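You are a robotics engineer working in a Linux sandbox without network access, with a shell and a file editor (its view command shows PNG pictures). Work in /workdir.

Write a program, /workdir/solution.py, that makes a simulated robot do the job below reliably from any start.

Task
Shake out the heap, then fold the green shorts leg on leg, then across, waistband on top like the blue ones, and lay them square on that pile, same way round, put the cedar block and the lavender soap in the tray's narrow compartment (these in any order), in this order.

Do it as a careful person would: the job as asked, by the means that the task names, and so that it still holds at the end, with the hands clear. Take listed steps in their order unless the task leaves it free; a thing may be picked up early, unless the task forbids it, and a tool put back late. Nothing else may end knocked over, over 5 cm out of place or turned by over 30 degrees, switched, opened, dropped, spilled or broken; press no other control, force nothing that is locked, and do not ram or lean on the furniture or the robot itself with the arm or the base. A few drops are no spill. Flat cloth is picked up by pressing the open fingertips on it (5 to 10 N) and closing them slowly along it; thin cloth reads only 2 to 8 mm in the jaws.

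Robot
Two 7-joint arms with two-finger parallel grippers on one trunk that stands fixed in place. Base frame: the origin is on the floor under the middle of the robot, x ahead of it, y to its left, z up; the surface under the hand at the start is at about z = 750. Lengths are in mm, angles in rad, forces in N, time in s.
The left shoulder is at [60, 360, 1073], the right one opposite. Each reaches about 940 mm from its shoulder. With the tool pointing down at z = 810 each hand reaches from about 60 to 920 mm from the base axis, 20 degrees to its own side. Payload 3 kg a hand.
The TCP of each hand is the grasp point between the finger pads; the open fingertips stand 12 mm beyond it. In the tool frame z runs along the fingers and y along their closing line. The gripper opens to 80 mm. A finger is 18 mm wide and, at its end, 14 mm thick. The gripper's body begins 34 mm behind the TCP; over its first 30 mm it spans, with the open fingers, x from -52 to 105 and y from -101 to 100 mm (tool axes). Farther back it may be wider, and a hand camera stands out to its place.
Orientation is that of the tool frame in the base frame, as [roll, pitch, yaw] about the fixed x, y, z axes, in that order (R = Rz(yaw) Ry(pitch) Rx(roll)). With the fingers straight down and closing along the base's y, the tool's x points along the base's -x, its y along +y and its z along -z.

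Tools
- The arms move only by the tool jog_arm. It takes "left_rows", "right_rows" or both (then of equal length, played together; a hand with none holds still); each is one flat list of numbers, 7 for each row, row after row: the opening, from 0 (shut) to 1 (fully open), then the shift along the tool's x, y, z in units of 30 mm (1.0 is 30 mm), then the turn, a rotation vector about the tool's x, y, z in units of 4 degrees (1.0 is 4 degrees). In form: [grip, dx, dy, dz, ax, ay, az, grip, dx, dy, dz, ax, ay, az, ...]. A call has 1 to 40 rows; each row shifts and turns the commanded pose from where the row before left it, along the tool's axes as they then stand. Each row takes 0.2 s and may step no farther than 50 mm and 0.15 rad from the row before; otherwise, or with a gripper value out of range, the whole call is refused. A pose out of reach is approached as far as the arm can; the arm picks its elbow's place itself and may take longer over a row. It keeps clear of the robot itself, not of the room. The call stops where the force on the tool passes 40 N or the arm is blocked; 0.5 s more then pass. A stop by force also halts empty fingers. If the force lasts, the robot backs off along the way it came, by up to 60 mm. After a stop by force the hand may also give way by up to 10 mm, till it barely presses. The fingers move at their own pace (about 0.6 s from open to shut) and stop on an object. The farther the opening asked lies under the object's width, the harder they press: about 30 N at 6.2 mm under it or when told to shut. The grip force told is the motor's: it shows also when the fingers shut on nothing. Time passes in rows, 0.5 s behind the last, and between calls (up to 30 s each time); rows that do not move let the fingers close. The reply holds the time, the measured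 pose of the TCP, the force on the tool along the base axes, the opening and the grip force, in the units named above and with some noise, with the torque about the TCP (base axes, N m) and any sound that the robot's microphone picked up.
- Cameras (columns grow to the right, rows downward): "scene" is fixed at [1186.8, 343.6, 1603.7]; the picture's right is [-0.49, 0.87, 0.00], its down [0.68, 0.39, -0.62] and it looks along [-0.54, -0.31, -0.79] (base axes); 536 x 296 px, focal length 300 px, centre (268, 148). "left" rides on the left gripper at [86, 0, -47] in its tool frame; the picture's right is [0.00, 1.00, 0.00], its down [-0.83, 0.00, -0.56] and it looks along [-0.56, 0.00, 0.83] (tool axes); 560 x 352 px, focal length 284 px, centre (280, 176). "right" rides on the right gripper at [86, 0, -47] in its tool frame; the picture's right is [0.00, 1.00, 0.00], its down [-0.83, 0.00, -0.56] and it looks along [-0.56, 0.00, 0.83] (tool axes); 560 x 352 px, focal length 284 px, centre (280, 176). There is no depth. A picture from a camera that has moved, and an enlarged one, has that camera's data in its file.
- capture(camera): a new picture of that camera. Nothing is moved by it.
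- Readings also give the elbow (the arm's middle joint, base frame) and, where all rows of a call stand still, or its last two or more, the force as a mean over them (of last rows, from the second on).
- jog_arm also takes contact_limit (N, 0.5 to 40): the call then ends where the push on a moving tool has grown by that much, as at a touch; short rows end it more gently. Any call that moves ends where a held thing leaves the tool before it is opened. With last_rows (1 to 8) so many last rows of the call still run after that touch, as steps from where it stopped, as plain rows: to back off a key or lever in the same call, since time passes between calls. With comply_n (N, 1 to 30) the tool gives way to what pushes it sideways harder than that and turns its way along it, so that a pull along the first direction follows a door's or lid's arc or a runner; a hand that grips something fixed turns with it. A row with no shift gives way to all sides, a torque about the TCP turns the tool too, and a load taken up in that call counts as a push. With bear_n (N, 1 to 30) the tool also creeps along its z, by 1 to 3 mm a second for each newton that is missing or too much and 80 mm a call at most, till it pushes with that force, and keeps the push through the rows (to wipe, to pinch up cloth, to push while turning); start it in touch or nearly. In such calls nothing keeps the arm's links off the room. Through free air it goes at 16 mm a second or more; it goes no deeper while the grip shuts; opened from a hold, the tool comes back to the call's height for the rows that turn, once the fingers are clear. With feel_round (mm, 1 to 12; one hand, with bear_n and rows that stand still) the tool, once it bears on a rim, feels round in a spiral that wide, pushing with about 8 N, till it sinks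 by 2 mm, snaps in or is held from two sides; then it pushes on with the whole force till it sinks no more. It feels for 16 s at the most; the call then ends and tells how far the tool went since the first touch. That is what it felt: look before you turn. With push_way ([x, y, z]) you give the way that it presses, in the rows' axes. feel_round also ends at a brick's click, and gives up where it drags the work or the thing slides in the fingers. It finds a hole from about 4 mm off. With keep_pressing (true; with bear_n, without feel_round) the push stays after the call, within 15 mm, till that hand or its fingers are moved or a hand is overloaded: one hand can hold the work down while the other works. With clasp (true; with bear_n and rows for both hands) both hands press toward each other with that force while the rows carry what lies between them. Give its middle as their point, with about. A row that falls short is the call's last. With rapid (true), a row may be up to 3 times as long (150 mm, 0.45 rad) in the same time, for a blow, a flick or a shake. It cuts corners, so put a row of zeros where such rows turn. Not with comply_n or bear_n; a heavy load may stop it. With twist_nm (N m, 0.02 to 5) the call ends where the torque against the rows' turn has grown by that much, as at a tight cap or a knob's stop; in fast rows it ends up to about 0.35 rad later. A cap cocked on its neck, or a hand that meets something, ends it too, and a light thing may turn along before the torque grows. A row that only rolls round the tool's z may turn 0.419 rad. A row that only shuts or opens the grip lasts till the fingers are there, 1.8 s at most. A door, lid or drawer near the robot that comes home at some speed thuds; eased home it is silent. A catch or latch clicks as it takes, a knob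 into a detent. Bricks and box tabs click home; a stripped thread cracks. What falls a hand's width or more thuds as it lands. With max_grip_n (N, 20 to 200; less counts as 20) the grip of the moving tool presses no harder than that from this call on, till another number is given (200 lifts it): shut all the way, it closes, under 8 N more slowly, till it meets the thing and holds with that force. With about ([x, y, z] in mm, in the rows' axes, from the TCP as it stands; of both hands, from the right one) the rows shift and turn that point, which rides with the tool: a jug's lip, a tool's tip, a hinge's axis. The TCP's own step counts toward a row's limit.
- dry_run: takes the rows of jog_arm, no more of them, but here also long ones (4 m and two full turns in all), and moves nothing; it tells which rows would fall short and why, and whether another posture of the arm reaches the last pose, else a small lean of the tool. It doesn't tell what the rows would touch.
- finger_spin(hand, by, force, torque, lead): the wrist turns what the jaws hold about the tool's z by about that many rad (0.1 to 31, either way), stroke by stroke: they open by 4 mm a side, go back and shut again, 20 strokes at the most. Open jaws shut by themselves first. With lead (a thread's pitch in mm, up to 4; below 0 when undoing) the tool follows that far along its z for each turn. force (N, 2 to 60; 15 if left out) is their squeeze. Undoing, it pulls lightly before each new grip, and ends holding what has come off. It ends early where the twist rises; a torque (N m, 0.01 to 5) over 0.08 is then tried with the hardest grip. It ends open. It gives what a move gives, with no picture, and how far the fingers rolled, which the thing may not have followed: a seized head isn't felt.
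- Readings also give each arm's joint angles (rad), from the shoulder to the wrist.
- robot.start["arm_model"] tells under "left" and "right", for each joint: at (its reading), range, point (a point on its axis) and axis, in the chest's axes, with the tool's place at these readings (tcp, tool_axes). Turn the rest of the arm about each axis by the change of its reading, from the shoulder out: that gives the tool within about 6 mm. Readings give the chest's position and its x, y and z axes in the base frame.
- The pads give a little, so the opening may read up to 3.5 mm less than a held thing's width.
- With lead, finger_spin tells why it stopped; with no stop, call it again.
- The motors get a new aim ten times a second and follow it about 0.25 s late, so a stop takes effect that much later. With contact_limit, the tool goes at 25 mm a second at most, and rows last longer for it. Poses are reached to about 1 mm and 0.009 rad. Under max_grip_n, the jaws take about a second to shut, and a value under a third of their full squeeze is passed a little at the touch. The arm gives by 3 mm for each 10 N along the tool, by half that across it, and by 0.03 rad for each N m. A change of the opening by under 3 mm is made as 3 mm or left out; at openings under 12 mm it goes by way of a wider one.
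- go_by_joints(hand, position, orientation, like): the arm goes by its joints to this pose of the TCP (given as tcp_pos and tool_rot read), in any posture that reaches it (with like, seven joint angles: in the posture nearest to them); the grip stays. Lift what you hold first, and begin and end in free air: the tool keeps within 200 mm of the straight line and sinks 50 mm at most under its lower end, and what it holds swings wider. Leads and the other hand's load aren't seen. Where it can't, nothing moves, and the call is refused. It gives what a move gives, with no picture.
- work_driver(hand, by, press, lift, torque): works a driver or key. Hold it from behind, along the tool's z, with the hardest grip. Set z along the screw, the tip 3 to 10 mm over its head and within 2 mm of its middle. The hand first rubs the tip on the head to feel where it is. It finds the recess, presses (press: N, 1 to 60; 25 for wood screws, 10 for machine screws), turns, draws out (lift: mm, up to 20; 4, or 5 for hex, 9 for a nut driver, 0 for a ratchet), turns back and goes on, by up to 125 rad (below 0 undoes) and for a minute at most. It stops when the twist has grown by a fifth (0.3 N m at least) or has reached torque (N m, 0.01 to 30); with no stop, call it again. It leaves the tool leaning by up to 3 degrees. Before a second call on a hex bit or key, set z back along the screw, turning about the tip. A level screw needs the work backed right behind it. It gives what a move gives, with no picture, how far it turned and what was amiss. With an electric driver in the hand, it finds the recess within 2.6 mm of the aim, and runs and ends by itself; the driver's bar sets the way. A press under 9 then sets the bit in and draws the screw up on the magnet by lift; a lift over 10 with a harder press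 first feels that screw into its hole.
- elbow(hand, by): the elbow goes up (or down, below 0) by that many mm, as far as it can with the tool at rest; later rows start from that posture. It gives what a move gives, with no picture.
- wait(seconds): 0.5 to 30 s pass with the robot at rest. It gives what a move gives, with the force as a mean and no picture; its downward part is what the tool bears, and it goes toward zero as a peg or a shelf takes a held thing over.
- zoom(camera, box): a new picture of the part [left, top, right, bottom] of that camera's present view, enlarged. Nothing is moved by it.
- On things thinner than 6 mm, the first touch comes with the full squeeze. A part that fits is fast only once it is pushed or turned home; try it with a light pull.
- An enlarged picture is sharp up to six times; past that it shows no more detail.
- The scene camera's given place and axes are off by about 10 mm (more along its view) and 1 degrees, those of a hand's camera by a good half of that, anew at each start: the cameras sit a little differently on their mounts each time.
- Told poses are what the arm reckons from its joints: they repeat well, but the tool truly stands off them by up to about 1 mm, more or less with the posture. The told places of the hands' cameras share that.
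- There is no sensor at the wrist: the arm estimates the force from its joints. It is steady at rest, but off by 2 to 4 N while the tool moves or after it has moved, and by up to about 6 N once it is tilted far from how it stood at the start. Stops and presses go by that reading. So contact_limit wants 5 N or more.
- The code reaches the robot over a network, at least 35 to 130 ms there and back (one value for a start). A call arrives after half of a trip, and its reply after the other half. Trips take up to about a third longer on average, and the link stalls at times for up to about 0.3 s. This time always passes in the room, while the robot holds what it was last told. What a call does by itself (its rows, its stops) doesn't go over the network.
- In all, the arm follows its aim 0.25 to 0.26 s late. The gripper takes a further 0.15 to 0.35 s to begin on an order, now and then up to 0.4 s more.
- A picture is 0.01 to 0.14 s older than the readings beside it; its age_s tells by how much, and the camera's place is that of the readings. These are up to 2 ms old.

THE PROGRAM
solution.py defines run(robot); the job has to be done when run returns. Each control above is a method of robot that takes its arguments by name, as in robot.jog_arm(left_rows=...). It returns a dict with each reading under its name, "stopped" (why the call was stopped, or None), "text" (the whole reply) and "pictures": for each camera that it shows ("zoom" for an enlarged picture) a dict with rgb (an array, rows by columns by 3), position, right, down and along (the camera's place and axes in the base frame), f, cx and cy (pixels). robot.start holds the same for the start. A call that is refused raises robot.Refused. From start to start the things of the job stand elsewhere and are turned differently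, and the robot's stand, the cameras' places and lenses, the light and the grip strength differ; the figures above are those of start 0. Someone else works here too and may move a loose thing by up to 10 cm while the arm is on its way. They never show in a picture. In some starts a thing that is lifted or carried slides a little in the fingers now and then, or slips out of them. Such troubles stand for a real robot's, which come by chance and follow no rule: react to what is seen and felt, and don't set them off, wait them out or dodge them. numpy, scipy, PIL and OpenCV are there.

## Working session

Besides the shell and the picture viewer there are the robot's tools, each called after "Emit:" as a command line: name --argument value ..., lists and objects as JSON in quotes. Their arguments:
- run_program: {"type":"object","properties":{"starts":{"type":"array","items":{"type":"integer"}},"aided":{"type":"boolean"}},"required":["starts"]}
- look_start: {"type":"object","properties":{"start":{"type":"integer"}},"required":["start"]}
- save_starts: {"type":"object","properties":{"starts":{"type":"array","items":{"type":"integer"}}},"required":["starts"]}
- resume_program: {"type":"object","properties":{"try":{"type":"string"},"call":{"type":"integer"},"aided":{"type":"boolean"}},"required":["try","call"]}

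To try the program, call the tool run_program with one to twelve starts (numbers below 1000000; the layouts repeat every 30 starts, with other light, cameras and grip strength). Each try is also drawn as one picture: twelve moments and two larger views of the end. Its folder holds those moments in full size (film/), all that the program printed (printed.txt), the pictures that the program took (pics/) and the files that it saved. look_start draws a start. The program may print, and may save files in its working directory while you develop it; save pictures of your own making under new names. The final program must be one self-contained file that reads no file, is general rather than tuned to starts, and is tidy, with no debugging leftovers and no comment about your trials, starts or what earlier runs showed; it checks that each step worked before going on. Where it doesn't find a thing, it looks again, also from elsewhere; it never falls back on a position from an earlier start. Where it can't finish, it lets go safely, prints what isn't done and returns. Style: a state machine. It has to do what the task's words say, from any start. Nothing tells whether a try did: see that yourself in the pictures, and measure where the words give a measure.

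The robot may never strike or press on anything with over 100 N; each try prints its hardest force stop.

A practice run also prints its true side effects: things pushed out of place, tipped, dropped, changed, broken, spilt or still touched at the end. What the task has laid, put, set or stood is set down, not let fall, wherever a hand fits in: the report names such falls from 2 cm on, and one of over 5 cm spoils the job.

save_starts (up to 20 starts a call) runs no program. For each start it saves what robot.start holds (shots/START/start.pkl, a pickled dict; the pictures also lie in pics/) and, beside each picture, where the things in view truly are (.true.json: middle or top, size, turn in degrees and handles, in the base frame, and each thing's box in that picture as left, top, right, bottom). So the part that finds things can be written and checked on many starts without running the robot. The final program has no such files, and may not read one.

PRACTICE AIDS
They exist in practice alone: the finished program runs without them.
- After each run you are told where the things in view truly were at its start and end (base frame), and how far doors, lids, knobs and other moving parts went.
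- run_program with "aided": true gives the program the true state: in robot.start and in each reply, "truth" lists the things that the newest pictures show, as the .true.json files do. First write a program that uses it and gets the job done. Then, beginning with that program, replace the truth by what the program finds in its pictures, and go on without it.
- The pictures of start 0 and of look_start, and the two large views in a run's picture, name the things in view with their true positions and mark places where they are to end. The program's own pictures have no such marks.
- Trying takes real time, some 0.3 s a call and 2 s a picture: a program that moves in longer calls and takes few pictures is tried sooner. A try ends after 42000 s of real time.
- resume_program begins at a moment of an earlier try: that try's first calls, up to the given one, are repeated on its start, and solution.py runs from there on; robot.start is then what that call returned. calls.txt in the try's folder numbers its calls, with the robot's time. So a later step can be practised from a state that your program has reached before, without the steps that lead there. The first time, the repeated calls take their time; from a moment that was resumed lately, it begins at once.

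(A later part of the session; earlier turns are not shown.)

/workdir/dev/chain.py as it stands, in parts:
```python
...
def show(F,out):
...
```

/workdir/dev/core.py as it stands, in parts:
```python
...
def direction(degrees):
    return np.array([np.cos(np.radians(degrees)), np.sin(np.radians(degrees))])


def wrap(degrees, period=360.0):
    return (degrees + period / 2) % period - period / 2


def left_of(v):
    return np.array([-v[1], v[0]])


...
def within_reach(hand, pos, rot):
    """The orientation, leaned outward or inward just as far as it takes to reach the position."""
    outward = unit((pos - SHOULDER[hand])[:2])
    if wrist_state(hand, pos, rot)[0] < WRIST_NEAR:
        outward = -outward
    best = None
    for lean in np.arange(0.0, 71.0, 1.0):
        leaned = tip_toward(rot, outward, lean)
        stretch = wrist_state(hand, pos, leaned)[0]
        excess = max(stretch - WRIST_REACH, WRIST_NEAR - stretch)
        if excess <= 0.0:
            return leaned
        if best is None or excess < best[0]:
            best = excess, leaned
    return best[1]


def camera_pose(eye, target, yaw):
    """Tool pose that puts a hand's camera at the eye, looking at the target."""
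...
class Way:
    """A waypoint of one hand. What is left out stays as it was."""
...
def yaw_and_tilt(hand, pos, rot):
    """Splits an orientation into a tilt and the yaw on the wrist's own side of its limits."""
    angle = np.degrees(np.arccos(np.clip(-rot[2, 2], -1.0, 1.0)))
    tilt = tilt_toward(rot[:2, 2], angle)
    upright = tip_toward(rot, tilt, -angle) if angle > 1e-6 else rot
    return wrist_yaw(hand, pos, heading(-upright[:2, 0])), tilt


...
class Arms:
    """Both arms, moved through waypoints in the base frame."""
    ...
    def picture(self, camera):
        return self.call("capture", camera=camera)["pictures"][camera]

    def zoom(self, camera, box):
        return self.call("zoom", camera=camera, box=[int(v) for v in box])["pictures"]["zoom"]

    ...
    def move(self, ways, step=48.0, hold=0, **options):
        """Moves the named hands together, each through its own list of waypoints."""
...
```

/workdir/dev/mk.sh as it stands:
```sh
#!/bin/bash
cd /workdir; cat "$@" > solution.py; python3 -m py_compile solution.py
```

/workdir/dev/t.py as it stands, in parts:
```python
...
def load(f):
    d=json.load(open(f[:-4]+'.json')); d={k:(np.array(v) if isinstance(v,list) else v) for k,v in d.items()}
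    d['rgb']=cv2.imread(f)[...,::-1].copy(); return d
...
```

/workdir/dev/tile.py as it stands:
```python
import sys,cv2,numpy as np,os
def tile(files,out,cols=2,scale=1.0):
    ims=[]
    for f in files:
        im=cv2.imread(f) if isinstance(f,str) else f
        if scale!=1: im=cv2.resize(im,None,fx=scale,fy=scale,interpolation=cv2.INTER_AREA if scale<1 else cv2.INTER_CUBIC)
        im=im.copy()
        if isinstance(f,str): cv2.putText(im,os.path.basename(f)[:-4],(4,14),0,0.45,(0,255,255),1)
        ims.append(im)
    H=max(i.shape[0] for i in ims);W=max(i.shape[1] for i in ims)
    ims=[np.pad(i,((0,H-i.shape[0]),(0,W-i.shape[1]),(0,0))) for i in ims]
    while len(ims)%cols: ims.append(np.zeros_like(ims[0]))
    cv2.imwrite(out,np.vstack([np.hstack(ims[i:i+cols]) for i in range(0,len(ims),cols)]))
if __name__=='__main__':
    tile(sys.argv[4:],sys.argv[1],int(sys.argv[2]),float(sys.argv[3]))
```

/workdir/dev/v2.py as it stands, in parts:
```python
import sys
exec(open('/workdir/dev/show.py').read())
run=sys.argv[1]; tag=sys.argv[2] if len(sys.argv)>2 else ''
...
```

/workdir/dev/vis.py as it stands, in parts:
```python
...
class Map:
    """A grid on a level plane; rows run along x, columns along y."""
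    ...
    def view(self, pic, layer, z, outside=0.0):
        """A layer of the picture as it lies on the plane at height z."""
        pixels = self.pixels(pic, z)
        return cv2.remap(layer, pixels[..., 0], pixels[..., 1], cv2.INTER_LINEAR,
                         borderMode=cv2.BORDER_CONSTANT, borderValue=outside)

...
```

View /workdir/dev/v.png

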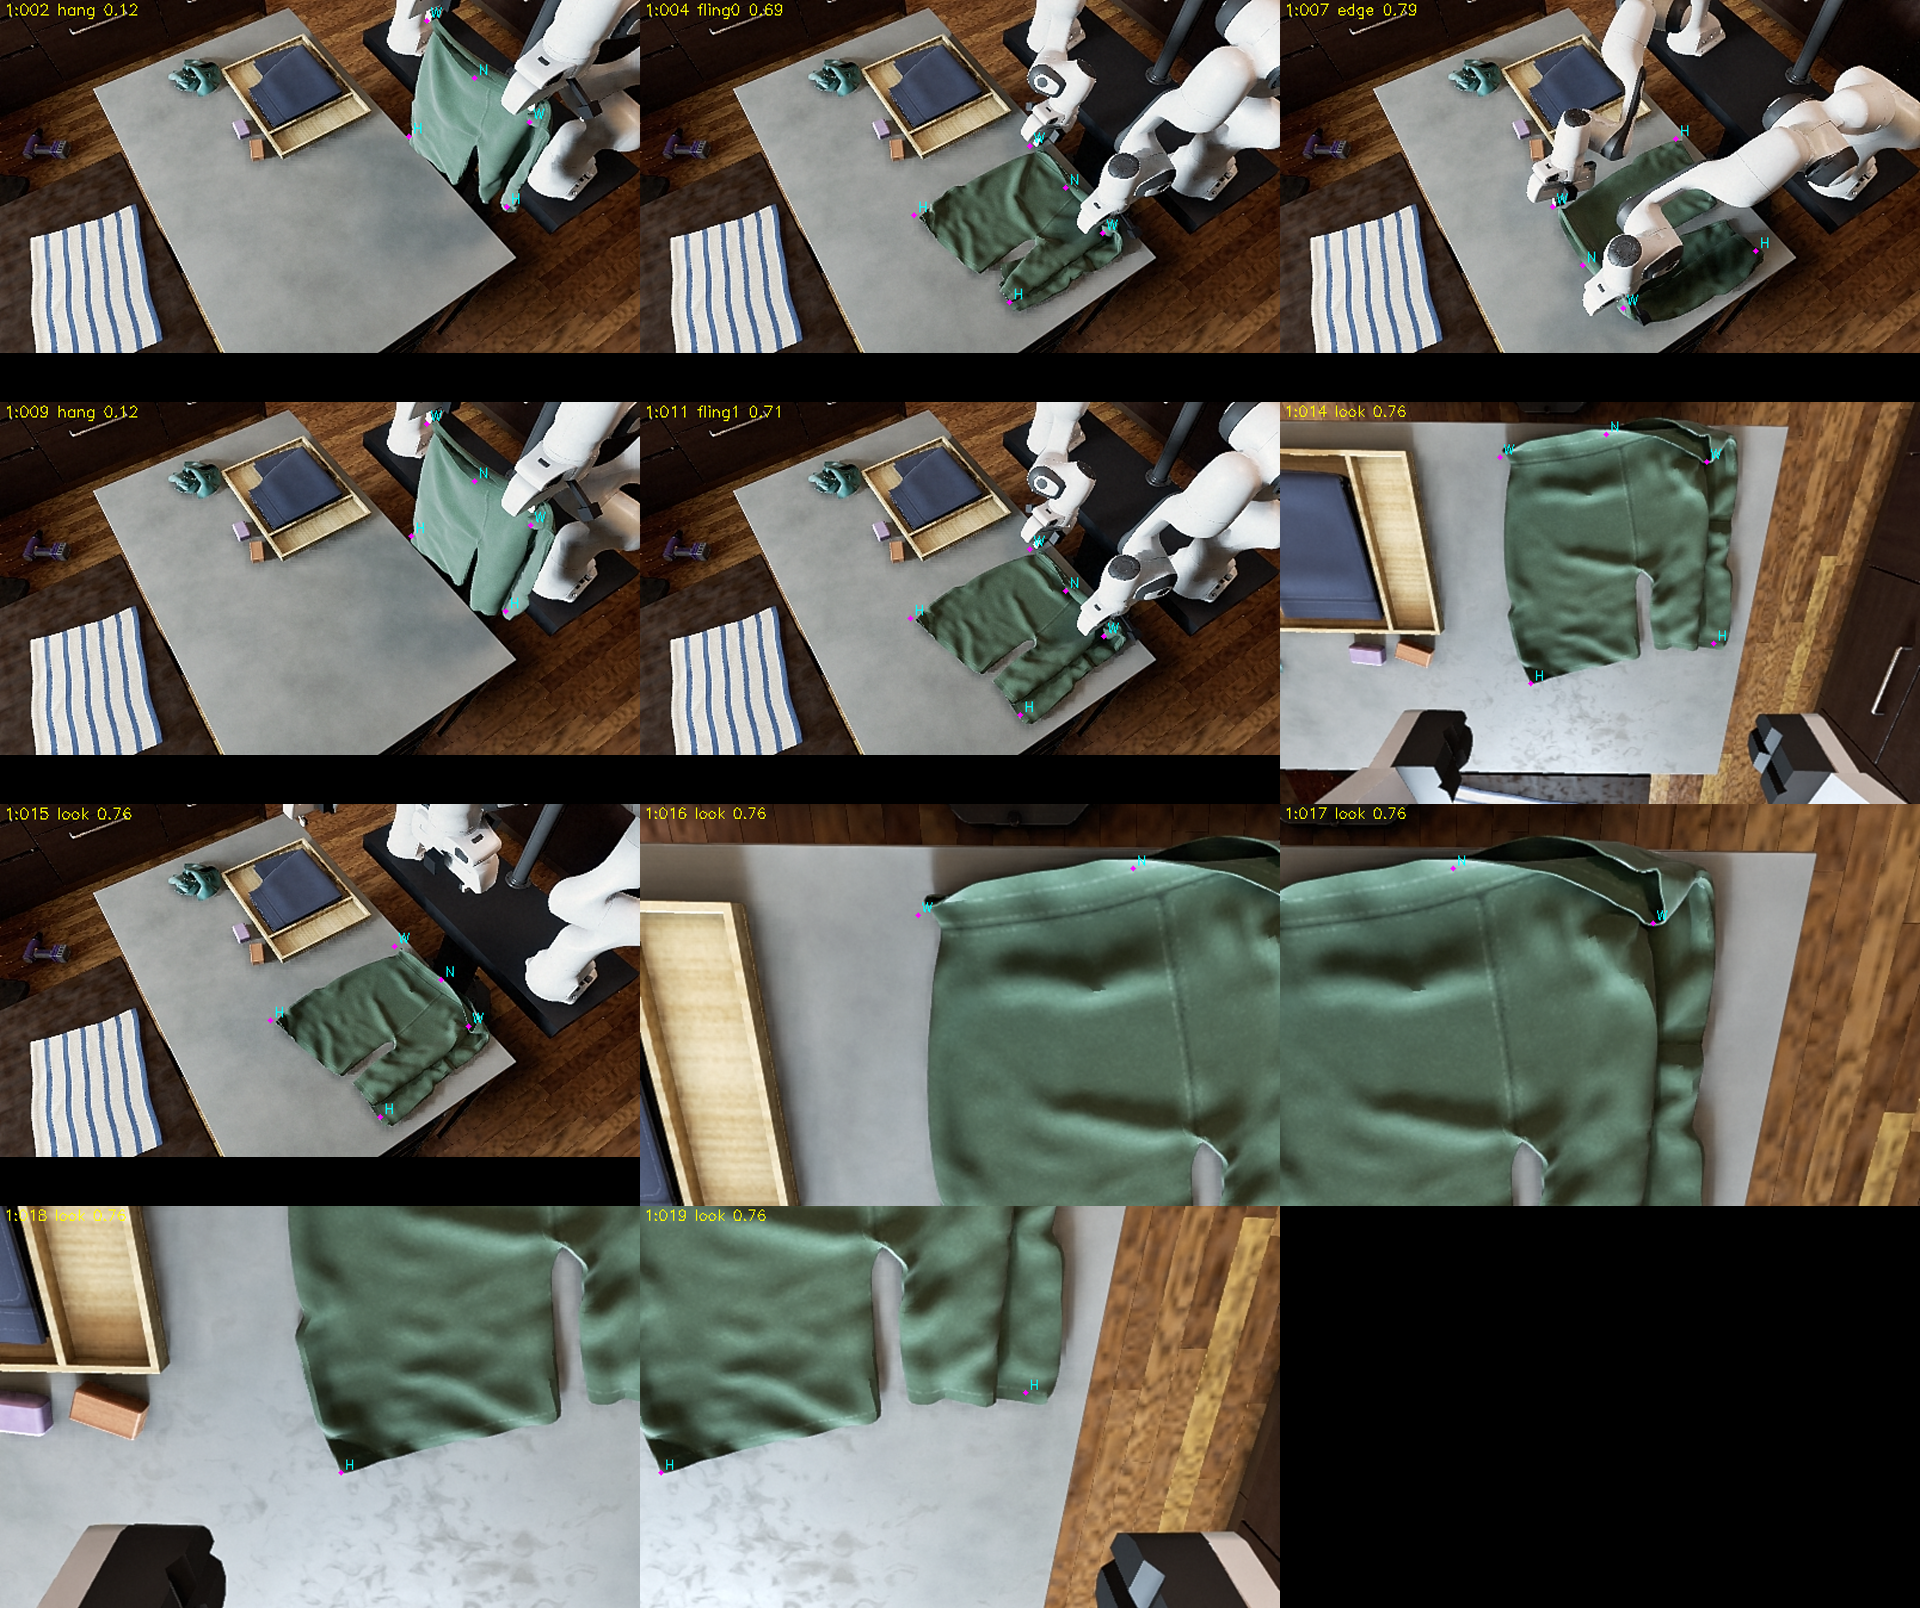

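```bash
cd /workdir; wc -l runs/007_start1/calls.txt; tail -22 runs/007_start1/calls.txt | head -12; cat > dev/v3.py <<'E'
exec(open('/workdir/dev/show.py').read())
import json
ims=[]
G=Map(340,760,-620,-120,0.8)
for s in (0,1,2,3,5,8):
    st=pickle.load(open(f'/workdir/shots/{s}/start.pkl','rb')); p=st['pictures']['right']
    im=G.view(p,p['rgb'],788)[...,::-1].copy(); im=np.clip(im.astype(float)*1.6,0,255).astype('u1')
    for x in range(350,760,50): cv2.putText(im,str(x),(0,int((x-340)/.8)),0,.35,(0,255,255),1); cv2.line(im,(25,int((x-340)/.8)),(32,int((x-340)/.8)),(0,255,255))
    for y in range(-600,-120,50): cv2.putText(im,str(y),(int((y+620)/.8)-15,10),0,.35,(0,255,255),1); cv2.line(im,(int((y+620)/.8),12),(int((y+620)/.8),18),(0,255,255))
    t=[x for x in json.load(open(f'/workdir/shots/{s}/pics/000_scene.true.json'))['things'] if 'blue' in x['name']]; t=max(t,key=lambda x:x['centre'][2])
    u=direction(t['yaw']); v=left_of(u); c=np.array(t['centre'][:2]); Q=np.array([c+a*u*317/2+b*v*278/2 for a,b in((1,1),(1,-1),(-1,-1),(-1,1))])
    cv2.polylines(im,[((Q-G.origin)/G.cell)[:,::-1].astype(np.int32)],True,(0,0,255),1); ims.append(im)
tile(ims,'/workdir/dev/v.png',3)
E
python3 dev/v3.py
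```

```text
57 runs/007_start1/calls.txt
36 66.8 s jog_arm
37 75.2 s jog_arm
38 77.8 s jog_arm
39 81.2 s jog_arm
40 81.2 s capture
41 84.8 s jog_arm
42 84.8 s capture
43 88.0 s jog_arm
44 93.7 s jog_arm
45 93.7 s capture
46 98.5 s jog_arm
47 98.5 s capture
```

View /workdir/dev/v.png

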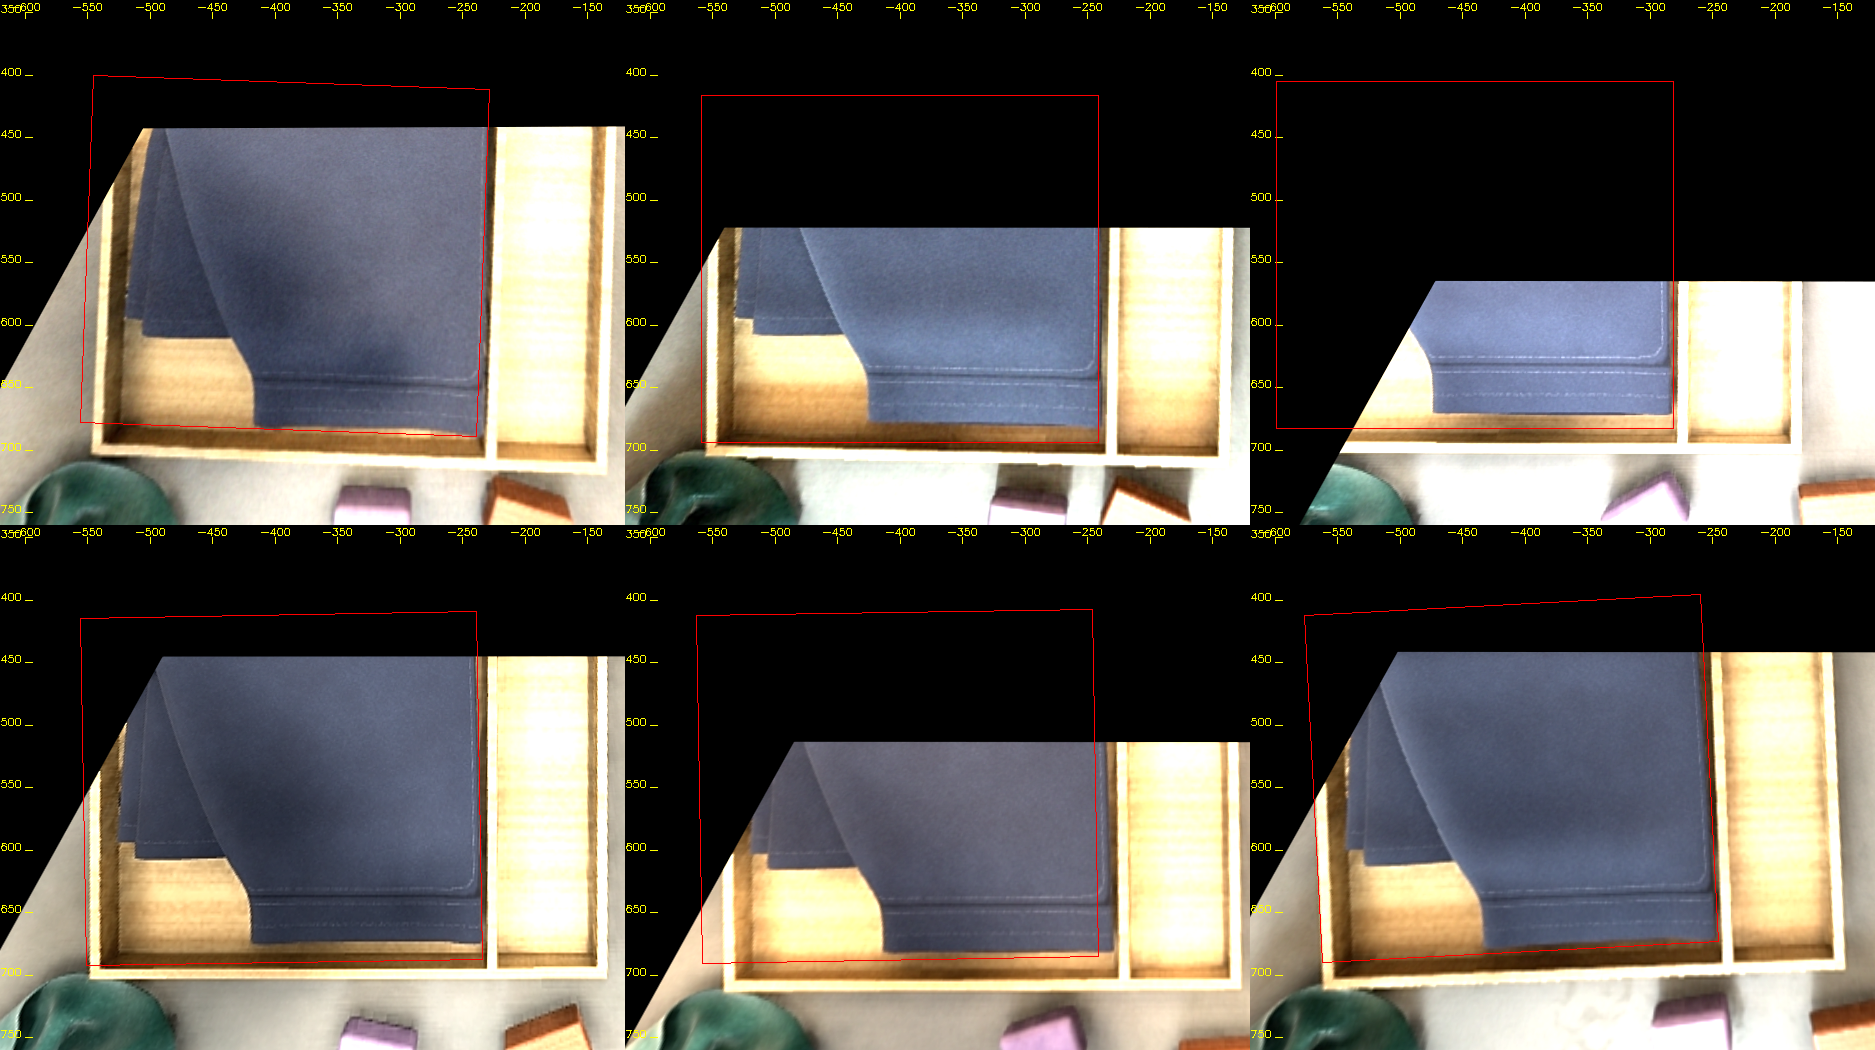

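```bash
cd /workdir; cat > dev/v3.py <<'E'
exec(open('/workdir/dev/show.py').read())
import json
ims=[]
G=Map(340,760,-620,-120,0.8)
def add(p,things):
    im=G.view(p,p['rgb'],788)[...,::-1].copy(); im=np.clip(im.astype(float)*1.6,0,255).astype('u1')
    for x in range(350,760,50): cv2.putText(im,str(x),(0,int((x-340)/.8)),0,.35,(0,255,255),1); cv2.line(im,(25,int((x-340)/.8)),(32,int((x-340)/.8)),(0,255,255))
    for y in range(-600,-120,50): cv2.putText(im,str(y),(int((y+620)/.8)-15,10),0,.35,(0,255,255),1); cv2.line(im,(int((y+620)/.8),12),(int((y+620)/.8),18),(0,255,255))
    t=[x for x in things if 'blue' in x['name']]; t=max(t,key=lambda x:x['centre'][2])
    u=direction(t['yaw']); v=left_of(u); c=np.array(t['centre'][:2]); Q=np.array([c+a*u*317/2+b*v*278/2 for a,b in((1,1),(1,-1),(-1,-1),(-1,1))])
    cv2.polylines(im,[((Q-G.origin)/G.cell)[:,::-1].astype(np.int32)],True,(0,0,255),1); ims.append(im)
best=[]
for s in range(30):
    st=pickle.load(open(f'/workdir/shots/{s}/start.pkl','rb')); p=st['pictures']['right']
    th=json.load(open(f'/workdir/shots/{s}/pics/000_scene.true.json'))['things']
    best.append((p['position'][0],s,p,th))
best.sort(key=lambda b:b[0])
for b in best[:4]: add(b[2],b[3]); print(b[:2])
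for s in (1,4):
    st=pickle.load(open(f'/workdir/shots/{s}/start.pkl','rb')); add(st['pictures']['scene'],json.load(open(f'/workdir/shots/{s}/pics/000_scene.true.json'))['things'])
tile(ims,'/workdir/dev/v.png',3)
E
python3 dev/v3.py
```

```text
(np.float64(286.8), 26)
(np.float64(289.0), 11)
(np.float64(386.6), 25)
(np.float64(391.6), 9)
```

View /workdir/dev/v.png

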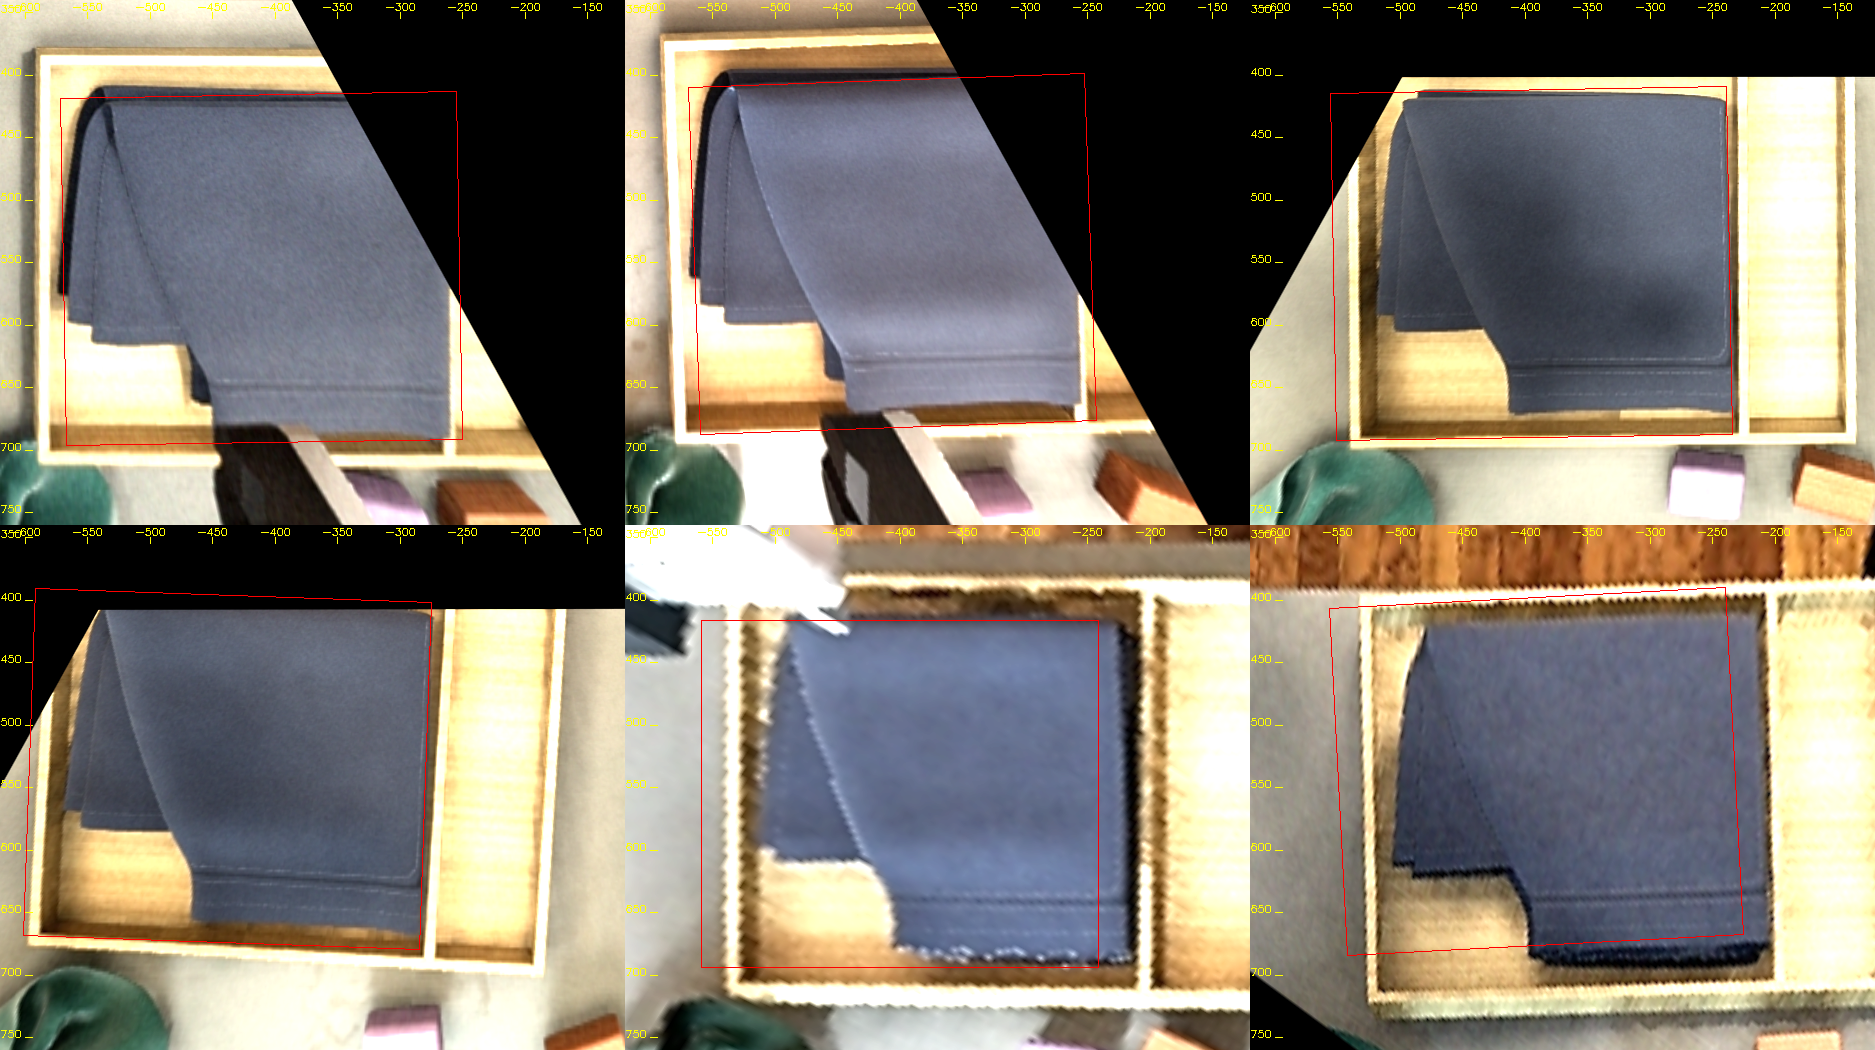

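```bash
cd /workdir; cat > dev/e5.py <<'E'

Z=np.zeros(2)
def view(hand,eye,target,yaw):
    p,R=camera_pose(np.array(eye,float),target,yaw); y,t=yaw_and_tilt(hand,p,R)
    return Way(p,yaw+wrap(y-yaw),t,1.)
def run(robot):
    A=Arms(robot)
    for i,(l,r) in enumerate([(([600,300,1200],[600,0,750],-90),([600,-520,1150],[600,-280,750],90)),
                (([720,130,1180],[560,20,750],-180),([740,-330,1150],[580,-330,750],180)),
                (([380,190,1330],[600,190,750],0),([470,-340,1200],[580,-340,750],0))]):
        A.tag=f'cal{i}'
        A.move({'left':view('left',*l),'right':view('right',*r)},step=100)
        A.picture('left'); A.picture('right')
    for b in ([100,0,380,176],[180,0,460,176],[100,130,380,306],[180,130,460,306]): A.zoom('right',b)
E
dev/mk.sh dev/core.py dev/vis.py dev/dbg.py dev/e5.py; python3 dev/mock.py 1 23 26 11; python3 - <<'E'
import json
for s in range(30):
    th={}
    for x in json.load(open(f'/workdir/shots/{s}/pics/000_scene.true.json'))['things']: th.setdefault(x['name'],x)
    g=lambda n,k='centre': [int(v) for v in th[n][k][:2]]+[int(th[n].get('yaw',0))] if n in th else None
    print(s,g('pine linen tray'),g('cedar block'),g('lavender soap'),g('green shorts'))
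E
```

```text
clock 6.4 calls 13
clock 6.4 calls 13
clock 6.4 calls 13
clock 6.4 calls 13
0 [545, -347, -92] [776, -199, -108] [777, -335, -93] [586, 105, 0]
1 [555, -355, -90] [778, -206, -113] [781, -307, -97] [576, 117, 0]
2 [543, -395, -91] [770, -140, -85] [772, -308, -61] [574, 115, 0]
3 [550, -350, -90] [792, -179, -70] [797, -331, -102] [584, 103, 0]
4 [534, -347, -88] [753, -202, -86] [777, -324, -96] [576, 117, 0]
5 [547, -358, -89] [791, -153, -86] [770, -306, -72] [576, 117, 0]
6 [550, -350, -90] [768, -153, -82] [800, -297, -70] [586, 105, 0]
7 [550, -350, -90] [783, -171, -120] [773, -325, -90] [584, 103, 0]
8 [540, -367, -88] [771, -129, -80] [764, -270, -82] [584, 103, 0]
9 [536, -393, -93] [798, -137, -70] [784, -300, -84] [586, 105, 0]
10 [534, -350, -90] [790, -131, -54] [765, -266, -127] [576, 117, 0]
11 [541, -362, -89] [788, -157, -112] [795, -305, -84] [574, 115, 0]
12 [533, -388, -91] [765, -128, -66] [777, -263, -77] [584, 103, 0]
13 [550, -350, -90] [771, -184, -79] [781, -331, -108] [584, 103, 0]
14 [543, -389, -89] [786, -152, -102] [782, -263, -94] [576, 117, 0]
15 [535, -353, -91] [789, -136, -120] [775, -329, -107] [584, 103, 0]
16 [551, -365, -90] [772, -137, -71] [788, -279, -76] [574, 115, 0]
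17 [535, -378, -90] [772, -178, -75] [754, -272, -101] [576, 117, 0]
18 [538, -349, -93] [776, -199, -95] [778, -317, -93] [574, 115, 0]
19 [538, -345, -92] [793, -132, -108] [783, -314, -70] [576, 117, 0]
20 [530, -387, -91] [768, -182, -74] [796, -308, -123] [584, 103, 0]
21 [536, -371, -89] [784, -185, -66] [778, -294, -91] [586, 105, 0]
22 [551, -352, -92] [787, -214, -126] [780, -330, -127] [576, 117, 0]
23 [585, -407, -91] [845, -204, -75] [836, -368, -101] [626, 67, 0]
24 [537, -354, -91] [771, -189, -83] [756, -288, -105] [576, 117, 0]
25 [550, -350, -90] [770, -147, -107] [766, -262, -97] [586, 105, 0]
26 [554, -366, -90] [788, -191, -90] [782, -293, -101] [586, 105, 0]
27 [534, -353, -92] [798, -174, -105] [766, -308, -92] [586, 105, 0]
28 [529, -345, -90] [740, -138, -93] [774, -282, -85] [586, 105, 0]
29 [545, -348, -91] [781, -178, -109] [775, -280, -89] [584, 103, 0]
```

Emit:
run_program --starts '[0,2,3,5,8,10,11,13,17,23,26,29]' --aided true

```text
start 0: the program ran to its end; ended at 8 s after 13 calls; force stops 0; side effects: none; picture: runs/008_start0/film.png
truly, at the start (base frame, mm): green shorts middle [586.0, 105.0, 781.0], its own corners (two of the hem, then the upper outer ends) [[633.0, 90.0, 751.0], [623.0, 213.0, 751.0], [514.0, 226.0, 755.0], [488.0, 66.0, 752.0]], the middle of its top edge [561.0, 175.0, 751.0], 19% lying open; cedar block middle [776.0, -199.0, 761.0], turned -108.0 degrees; tray's narrow compartment top [552.0, -178.0, 756.0], turned -92.0 degrees; lavender soap middle [777.0, -335.0, 762.0], turned -93.0 degrees; folded blue shorts middle [545.0, -392.0, 780.0], turned -92.0 degrees; pine linen tray middle [545.0, -347.0, 762.0], turned -92.0 degrees; folded blue shorts middle [528.0,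 -402.0, 764.0], turned -93.0 degrees
truly, at the end (base frame, mm): green shorts middle [586.0, 105.0, 781.0], its own corners (two of the hem, then the upper outer ends) [[633.0, 90.0, 751.0], [623.0, 213.0, 751.0], [514.0, 226.0, 755.0], [488.0, 66.0, 752.0]], the middle of its top edge [561.0, 175.0, 751.0], 19% lying open; cedar block middle [776.0, -199.0, 761.0], turned -108.0 degrees; tray's narrow compartment top [552.0, -178.0, 756.0], turned -92.0 degrees; lavender soap middle [777.0, -335.0, 762.0], turned -93.0 degrees; folded blue shorts middle [545.0, -392.0, 780.0], turned -92.0 degrees; folded blue shorts middle [528.0, -402.0, 764.0], turned -93.0 degrees; pine linen tray middle [545.0, -347.0, 762.0], turned -92.0 degrees

start 2: the program ran to its end; ended at 7 s after 13 calls; force stops 0; side effects: none; picture: runs/008_start2/film.png
truly, at the start (base frame, mm): green shorts middle [574.0, 115.0, 781.0], its own corners (two of the hem, then the upper outer ends) [[527.0, 129.0, 751.0], [537.0, 7.0, 751.0], [646.0, -6.0, 755.0], [672.0, 154.0, 752.0]], the middle of its top edge [599.0, 44.0, 751.0], 19% lying open; cedar block middle [770.0, -140.0, 761.0], turned -85.0 degrees; tray's narrow compartment top [545.0, -226.0, 756.0], turned -91.0 degrees; lavender soap middle [772.0, -308.0, 762.0], turned -61.0 degrees; pine linen tray middle [543.0, -395.0, 762.0], turned -91.0 degrees; folded blue shorts middle [544.0, -440.0, 780.0], turned -90.0 degrees; folded blue shorts middle [527.0, -452.0, 764.0], turned -91.0 degrees
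truly, at the end (base frame, mm): green shorts middle [574.0, 115.0, 781.0], its own corners (two of the hem, then the upper outer ends) [[527.0, 129.0, 751.0], [537.0, 7.0, 751.0], [646.0, -6.0, 755.0], [672.0, 154.0, 752.0]], the middle of its top edge [599.0, 44.0, 751.0], 19% lying open; cedar block middle [770.0, -140.0, 761.0], turned -85.0 degrees; tray's narrow compartment top [545.0, -226.0, 756.0], turned -91.0 degrees; lavender soap middle [772.0, -308.0, 762.0], turned -61.0 degrees; folded blue shorts middle [544.0, -440.0, 780.0], turned -90.0 degrees; folded blue shorts middle [527.0, -452.0, 764.0], turned -91.0 degrees; pine linen tray middle [543.0, -395.0, 762.0], turned -91.0 degrees

start 3: the program ran to its end; ended at 8 s after 13 calls; force stops 0; side effects: none; picture: runs/008_start3/film.png
truly, at the start (base frame, mm): green shorts middle [584.0, 103.0, 781.0], its own corners (two of the hem, then the upper outer ends) [[630.0, 62.0, 751.0], [610.0, 169.0, 751.0], [600.0, 181.0, 783.0], [690.0, 105.0, 752.0]], the middle of its top edge [550.0, 183.0, 807.0], 22% lying open; cedar block middle [792.0, -179.0, 761.0], turned -70.0 degrees; tray's narrow compartment top [550.0, -181.0, 756.0], turned -90.0 degrees; lavender soap middle [797.0, -331.0, 762.0], turned -102.0 degrees; folded blue shorts middle [551.0, -395.0, 780.0], turned -89.0 degrees; pine linen tray middle [550.0, -350.0, 762.0], turned -90.0 degrees; folded blue shorts middle [535.0, -407.0, 764.0], turned -91.0 degrees
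truly, at the end (base frame, mm): green shorts middle [584.0, 103.0, 781.0], its own corners (two of the hem, then the upper outer ends) [[630.0, 62.0, 751.0], [610.0, 169.0, 751.0], [600.0, 181.0, 783.0], [690.0, 105.0, 752.0]], the middle of its top edge [550.0, 183.0, 807.0], 22% lying open; cedar block middle [792.0, -179.0, 761.0], turned -70.0 degrees; tray's narrow compartment top [550.0, -181.0, 756.0], turned -90.0 degrees; lavender soap middle [797.0, -331.0, 762.0], turned -102.0 degrees; folded blue shorts middle [551.0, -395.0, 780.0], turned -89.0 degrees; folded blue shorts middle [535.0, -407.0, 764.0], turned -91.0 degrees; pine linen tray middle [550.0, -350.0, 762.0], turned -90.0 degrees

start 5: the program ran to its end; ended at 7 s after 13 calls; force stops 0; side effects: none; picture: runs/008_start5/film.png
truly, at the start (base frame, mm): green shorts middle [576.0, 117.0, 781.0], its own corners (two of the hem, then the upper outer ends) [[530.0, 158.0, 751.0], [550.0, 50.0, 751.0], [561.0, 39.0, 783.0], [470.0, 115.0, 752.0]], the middle of its top edge [610.0, 37.0, 807.0], 22% lying open; cedar block middle [791.0, -153.0, 761.0], turned -86.0 degrees; tray's narrow compartment top [546.0, -189.0, 756.0], turned -89.0 degrees; lavender soap middle [770.0, -306.0, 762.0], turned -72.0 degrees; folded blue shorts middle [549.0, -402.0, 780.0], turned -89.0 degrees; pine linen tray middle [547.0, -358.0, 762.0], turned -89.0 degrees; folded blue shorts middle [533.0, -414.0, 764.0], turned -90.0 degrees
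truly, at the end (base frame, mm): green shorts middle [576.0, 117.0, 781.0], its own corners (two of the hem, then the upper outer ends) [[530.0, 158.0, 751.0], [550.0, 50.0, 751.0], [561.0, 39.0, 783.0], [470.0, 115.0, 752.0]], the middle of its top edge [610.0, 37.0, 807.0], 22% lying open; cedar block middle [791.0, -153.0, 761.0], turned -86.0 degrees; tray's narrow compartment top [546.0, -189.0, 756.0], turned -89.0 degrees; lavender soap middle [770.0, -306.0, 762.0], turned -72.0 degrees; folded blue shorts middle [549.0, -402.0, 780.0], turned -89.0 degrees; folded blue shorts middle [533.0, -414.0, 764.0], turned -90.0 degrees; pine linen tray middle [547.0, -358.0, 762.0], turned -89.0 degrees

start 8: the program ran to its end; ended at 8 s after 13 calls; force stops 0; side effects: none; picture: runs/008_start8/film.png
truly, at the start (base frame, mm): green shorts middle [584.0, 103.0, 781.0], its own corners (two of the hem, then the upper outer ends) [[630.0, 62.0, 751.0], [610.0, 169.0, 751.0], [600.0, 181.0, 783.0], [690.0, 105.0, 752.0]], the middle of its top edge [550.0, 183.0, 807.0], 22% lying open; cedar block middle [771.0, -129.0, 761.0], turned -80.0 degrees; tray's narrow compartment top [533.0, -198.0, 756.0], turned -88.0 degrees; lavender soap middle [764.0, -270.0, 762.0], turned -82.0 degrees; folded blue shorts middle [543.0, -411.0, 780.0], turned -87.0 degrees; pine linen tray middle [540.0, -367.0, 762.0], turned -88.0 degrees; folded blue shorts middle [527.0, -421.0, 764.0], turned -89.0 degrees
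truly, at the end (base frame, mm): green shorts middle [584.0, 103.0, 781.0], its own corners (two of the hem, then the upper outer ends) [[630.0, 62.0, 751.0], [610.0, 169.0, 751.0], [600.0, 181.0, 783.0], [690.0, 105.0, 752.0]], the middle of its top edge [550.0, 183.0, 807.0], 22% lying open; cedar block middle [771.0, -129.0, 761.0], turned -80.0 degrees; tray's narrow compartment top [533.0, -198.0, 756.0], turned -88.0 degrees; lavender soap middle [764.0, -270.0, 762.0], turned -82.0 degrees; folded blue shorts middle [543.0, -411.0, 780.0], turned -87.0 degrees; folded blue shorts middle [527.0, -421.0, 764.0], turned -89.0 degrees; pine linen tray middle [540.0, -367.0, 762.0], turned -88.0 degrees

start 10: the program ran to its end; ended at 9 s after 13 calls; force stops 0; side effects: none; picture: runs/008_start10/film.png
truly, at the start (base frame, mm): green shorts middle [576.0, 117.0, 781.0], its own corners (two of the hem, then the upper outer ends) [[530.0, 158.0, 751.0], [550.0, 50.0, 751.0], [561.0, 39.0, 783.0], [470.0, 115.0, 752.0]], the middle of its top edge [610.0, 37.0, 807.0], 22% lying open; cedar block middle [790.0, -131.0, 761.0], turned -54.0 degrees; tray's narrow compartment top [534.0, -181.0, 756.0], turned -90.0 degrees; lavender soap middle [765.0, -266.0, 762.0], turned -127.0 degrees; pine linen tray middle [534.0, -350.0, 762.0], turned -90.0 degrees; folded blue shorts middle [535.0, -395.0, 780.0], turned -89.0 degrees; folded blue shorts middle [518.0, -407.0, 764.0], turned -91.0 degrees
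truly, at the end (base frame, mm): green shorts middle [576.0, 117.0, 781.0], its own corners (two of the hem, then the upper outer ends) [[530.0, 158.0, 751.0], [550.0, 50.0, 751.0], [561.0, 39.0, 783.0], [470.0, 115.0, 752.0]], the middle of its top edge [610.0, 37.0, 807.0], 22% lying open; cedar block middle [790.0, -131.0, 761.0], turned -54.0 degrees; tray's narrow compartment top [534.0, -181.0, 756.0], turned -90.0 degrees; lavender soap middle [765.0, -266.0, 762.0], turned -127.0 degrees; folded blue shorts middle [535.0, -395.0, 780.0], turned -89.0 degrees; folded blue shorts middle [518.0, -407.0, 764.0], turned -91.0 degrees; pine linen tray middle [534.0, -350.0, 762.0], turned -90.0 degrees

start 11: the program ran to its end; ended at 8 s after 13 calls; force stops 0; side effects: none; picture: runs/008_start11/film.png
truly, at the start (base frame, mm): green shorts middle [574.0, 115.0, 781.0], its own corners (two of the hem, then the upper outer ends) [[527.0, 129.0, 751.0], [537.0, 7.0, 751.0], [646.0, -6.0, 755.0], [672.0, 154.0, 752.0]], the middle of its top edge [599.0, 44.0, 751.0], 19% lying open; cedar block middle [788.0, -157.0, 761.0], turned -112.0 degrees; tray's narrow compartment top [538.0, -193.0, 756.0], turned -89.0 degrees; lavender soap middle [795.0, -305.0, 762.0], turned -84.0 degrees; folded blue shorts middle [543.0, -406.0, 780.0], turned -88.0 degrees; folded blue shorts middle [527.0, -417.0, 764.0], turned -90.0 degrees; pine linen tray middle [541.0, -362.0, 762.0], turned -89.0 degrees
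truly, at the end (base frame, mm): green shorts middle [574.0, 115.0, 781.0], its own corners (two of the hem, then the upper outer ends) [[527.0, 129.0, 751.0], [537.0, 7.0, 751.0], [646.0, -6.0, 755.0], [672.0, 154.0, 752.0]], the middle of its top edge [599.0, 44.0, 751.0], 19% lying open; cedar block middle [788.0, -157.0, 761.0], turned -112.0 degrees; tray's narrow compartment top [538.0, -193.0, 756.0], turned -89.0 degrees; lavender soap middle [795.0, -305.0, 762.0], turned -84.0 degrees; folded blue shorts middle [543.0, -406.0, 780.0], turned -88.0 degrees; folded blue shorts middle [527.0, -417.0, 764.0], turned -90.0 degrees; pine linen tray middle [541.0, -362.0, 762.0], turned -89.0 degrees

start 13: the program ran to its end; ended at 8 s after 13 calls; force stops 0; side effects: none; picture: runs/008_start13/film.png
truly, at the start (base frame, mm): green shorts middle [584.0, 103.0, 781.0], its own corners (two of the hem, then the upper outer ends) [[630.0, 62.0, 751.0], [610.0, 169.0, 751.0], [600.0, 181.0, 783.0], [690.0, 105.0, 752.0]], the middle of its top edge [550.0, 183.0, 807.0], 22% lying open; cedar block middle [771.0, -184.0, 761.0], turned -79.0 degrees; tray's narrow compartment top [550.0, -181.0, 756.0], turned -90.0 degrees; lavender soap middle [781.0, -331.0, 762.0], turned -108.0 degrees; folded blue shorts middle [551.0, -395.0, 780.0], turned -89.0 degrees; pine linen tray middle [550.0, -350.0, 762.0], turned -90.0 degrees; folded blue shorts middle [535.0, -407.0, 764.0], turned -91.0 degrees
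truly, at the end (base frame, mm): green shorts middle [584.0, 103.0, 781.0], its own corners (two of the hem, then the upper outer ends) [[630.0, 62.0, 751.0], [610.0, 169.0, 751.0], [600.0, 181.0, 783.0], [690.0, 105.0, 752.0]], the middle of its top edge [550.0, 183.0, 807.0], 22% lying open; cedar block middle [771.0, -184.0, 761.0], turned -79.0 degrees; tray's narrow compartment top [550.0, -181.0, 756.0], turned -90.0 degrees; lavender soap middle [781.0, -331.0, 762.0], turned -108.0 degrees; folded blue shorts middle [551.0, -395.0, 780.0], turned -89.0 degrees; folded blue shorts middle [535.0, -407.0, 764.0], turned -91.0 degrees; pine linen tray middle [550.0, -350.0, 762.0], turned -90.0 degrees

start 17: the program ran to its end; ended at 8 s after 13 calls; force stops 0; side effects: none; picture: runs/008_start17/film.png
truly, at the start (base frame, mm): green shorts middle [576.0, 117.0, 781.0], its own corners (two of the hem, then the upper outer ends) [[530.0, 158.0, 751.0], [550.0, 51.0, 751.0], [561.0, 39.0, 783.0], [470.0, 115.0, 752.0]], the middle of its top edge [610.0, 37.0, 807.0], 22% lying open; cedar block middle [772.0, -178.0, 761.0], turned -75.0 degrees; tray's narrow compartment top [535.0, -209.0, 756.0], turned -90.0 degrees; lavender soap middle [754.0, -272.0, 762.0], turned -101.0 degrees; folded blue shorts middle [536.0, -423.0, 780.0], turned -89.0 degrees; pine linen tray middle [535.0, -378.0, 762.0], turned -90.0 degrees; folded blue shorts middle [520.0, -435.0, 764.0], turned -91.0 degrees
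truly, at the end (base frame, mm): green shorts middle [576.0, 117.0, 781.0], its own corners (two of the hem, then the upper outer ends) [[530.0, 158.0, 751.0], [550.0, 51.0, 751.0], [561.0, 39.0, 783.0], [470.0, 115.0, 752.0]], the middle of its top edge [610.0, 37.0, 807.0], 22% lying open; cedar block middle [772.0, -178.0, 761.0], turned -75.0 degrees; tray's narrow compartment top [535.0, -209.0, 756.0], turned -90.0 degrees; lavender soap middle [754.0, -272.0, 762.0], turned -101.0 degrees; folded blue shorts middle [536.0, -423.0, 780.0], turned -89.0 degrees; folded blue shorts middle [520.0, -435.0, 764.0], turned -91.0 degrees; pine linen tray middle [535.0, -378.0, 762.0], turned -90.0 degrees

start 23: the program ran to its end; ended at 7 s after 13 calls; force stops 0; side effects: none; picture: runs/008_start23/film.png
truly, at the start (base frame, mm): green shorts middle [626.0, 67.0, 781.0], its own corners (two of the hem, then the upper outer ends) [[580.0, 108.0, 751.0], [600.0, 1.0, 751.0], [611.0, -11.0, 783.0], [520.0, 65.0, 752.0]], the middle of its top edge [660.0, -13.0, 807.0], 22% lying open; cedar block middle [845.0, -204.0, 761.0], turned -75.0 degrees; tray's narrow compartment top [587.0, -238.0, 756.0], turned -91.0 degrees; lavender soap middle [836.0, -368.0, 762.0], turned -101.0 degrees; folded blue shorts middle [586.0, -452.0, 780.0], turned -90.0 degrees; pine linen tray middle [585.0, -407.0, 762.0], turned -91.0 degrees; folded blue shorts middle [569.0, -464.0, 764.0], turned -91.0 degrees
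truly, at the end (base frame, mm): green shorts middle [626.0, 67.0, 781.0], its own corners (two of the hem, then the upper outer ends) [[580.0, 108.0, 751.0], [600.0, 1.0, 751.0], [611.0, -11.0, 783.0], [520.0, 65.0, 752.0]], the middle of its top edge [660.0, -13.0, 807.0], 22% lying open; cedar block middle [845.0, -204.0, 761.0], turned -75.0 degrees; tray's narrow compartment top [587.0, -238.0, 756.0], turned -91.0 degrees; lavender soap middle [836.0, -368.0, 762.0], turned -101.0 degrees; folded blue shorts middle [586.0, -452.0, 780.0], turned -90.0 degrees; pine linen tray middle [585.0, -407.0, 762.0], turned -91.0 degrees; folded blue shorts middle [569.0, -464.0, 764.0], turned -91.0 degrees

start 26: the program ran to its end; ended at 8 s after 13 calls; force stops 0; side effects: none; picture: runs/008_start26/film.png
truly, at the start (base frame, mm): green shorts middle [586.0, 105.0, 781.0], its own corners (two of the hem, then the upper outer ends) [[633.0, 90.0, 751.0], [623.0, 212.0, 751.0], [514.0, 225.0, 755.0], [488.0, 66.0, 752.0]], the middle of its top edge [561.0, 175.0, 751.0], 19% lying open; cedar block middle [788.0, -191.0, 761.0], turned -90.0 degrees; tray's narrow compartment top [554.0, -197.0, 756.0], turned -90.0 degrees; lavender soap middle [782.0, -293.0, 762.0], turned -101.0 degrees; folded blue shorts middle [555.0, -411.0, 780.0], turned -89.0 degrees; folded blue shorts middle [539.0, -422.0, 764.0], turned -91.0 degrees; pine linen tray middle [554.0, -366.0, 762.0], turned -90.0 degrees
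truly, at the end (base frame, mm): green shorts middle [586.0, 105.0, 781.0], its own corners (two of the hem, then the upper outer ends) [[633.0, 90.0, 751.0], [623.0, 212.0, 751.0], [514.0, 225.0, 755.0], [488.0, 66.0, 752.0]], the middle of its top edge [561.0, 175.0, 751.0], 19% lying open; cedar block middle [788.0, -191.0, 761.0], turned -90.0 degrees; tray's narrow compartment top [554.0, -197.0, 756.0], turned -90.0 degrees; lavender soap middle [782.0, -293.0, 762.0], turned -101.0 degrees; folded blue shorts middle [555.0, -411.0, 780.0], turned -89.0 degrees; folded blue shorts middle [539.0, -422.0, 764.0], turned -91.0 degrees; pine linen tray middle [554.0, -366.0, 762.0], turned -90.0 degrees

start 29: the program ran to its end; ended at 7 s after 13 calls; force stops 0; side effects: none; picture: runs/008_start29/film.png
truly, at the start (base frame, mm): green shorts middle [584.0, 103.0, 781.0], its own corners (two of the hem, then the upper outer ends) [[630.0, 62.0, 751.0], [610.0, 169.0, 751.0], [599.0, 181.0, 783.0], [690.0, 105.0, 752.0]], the middle of its top edge [550.0, 183.0, 807.0], 22% lying open; cedar block middle [781.0, -178.0, 761.0], turned -109.0 degrees; tray's narrow compartment top [548.0, -179.0, 756.0], turned -91.0 degrees; lavender soap middle [775.0, -280.0, 762.0], turned -89.0 degrees; folded blue shorts middle [545.0, -393.0, 780.0], turned -90.0 degrees; pine linen tray middle [545.0, -348.0, 762.0], turned -91.0 degrees; folded blue shorts middle [528.0, -405.0, 764.0], turned -92.0 degrees
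truly, at the end (base frame, mm): green shorts middle [584.0, 103.0, 781.0], its own corners (two of the hem, then the upper outer ends) [[630.0, 62.0, 751.0], [610.0, 169.0, 751.0], [599.0, 181.0, 783.0], [690.0, 105.0, 752.0]], the middle of its top edge [550.0, 183.0, 807.0], 22% lying open; cedar block middle [781.0, -178.0, 761.0], turned -109.0 degrees; tray's narrow compartment top [548.0, -179.0, 756.0], turned -91.0 degrees; lavender soap middle [775.0, -280.0, 762.0], turned -89.0 degrees; folded blue shorts middle [545.0, -393.0, 780.0], turned -90.0 degrees; folded blue shorts middle [528.0, -405.0, 764.0], turned -92.0 degrees; pine linen tray middle [545.0, -348.0, 762.0], turned -91.0 degrees
```

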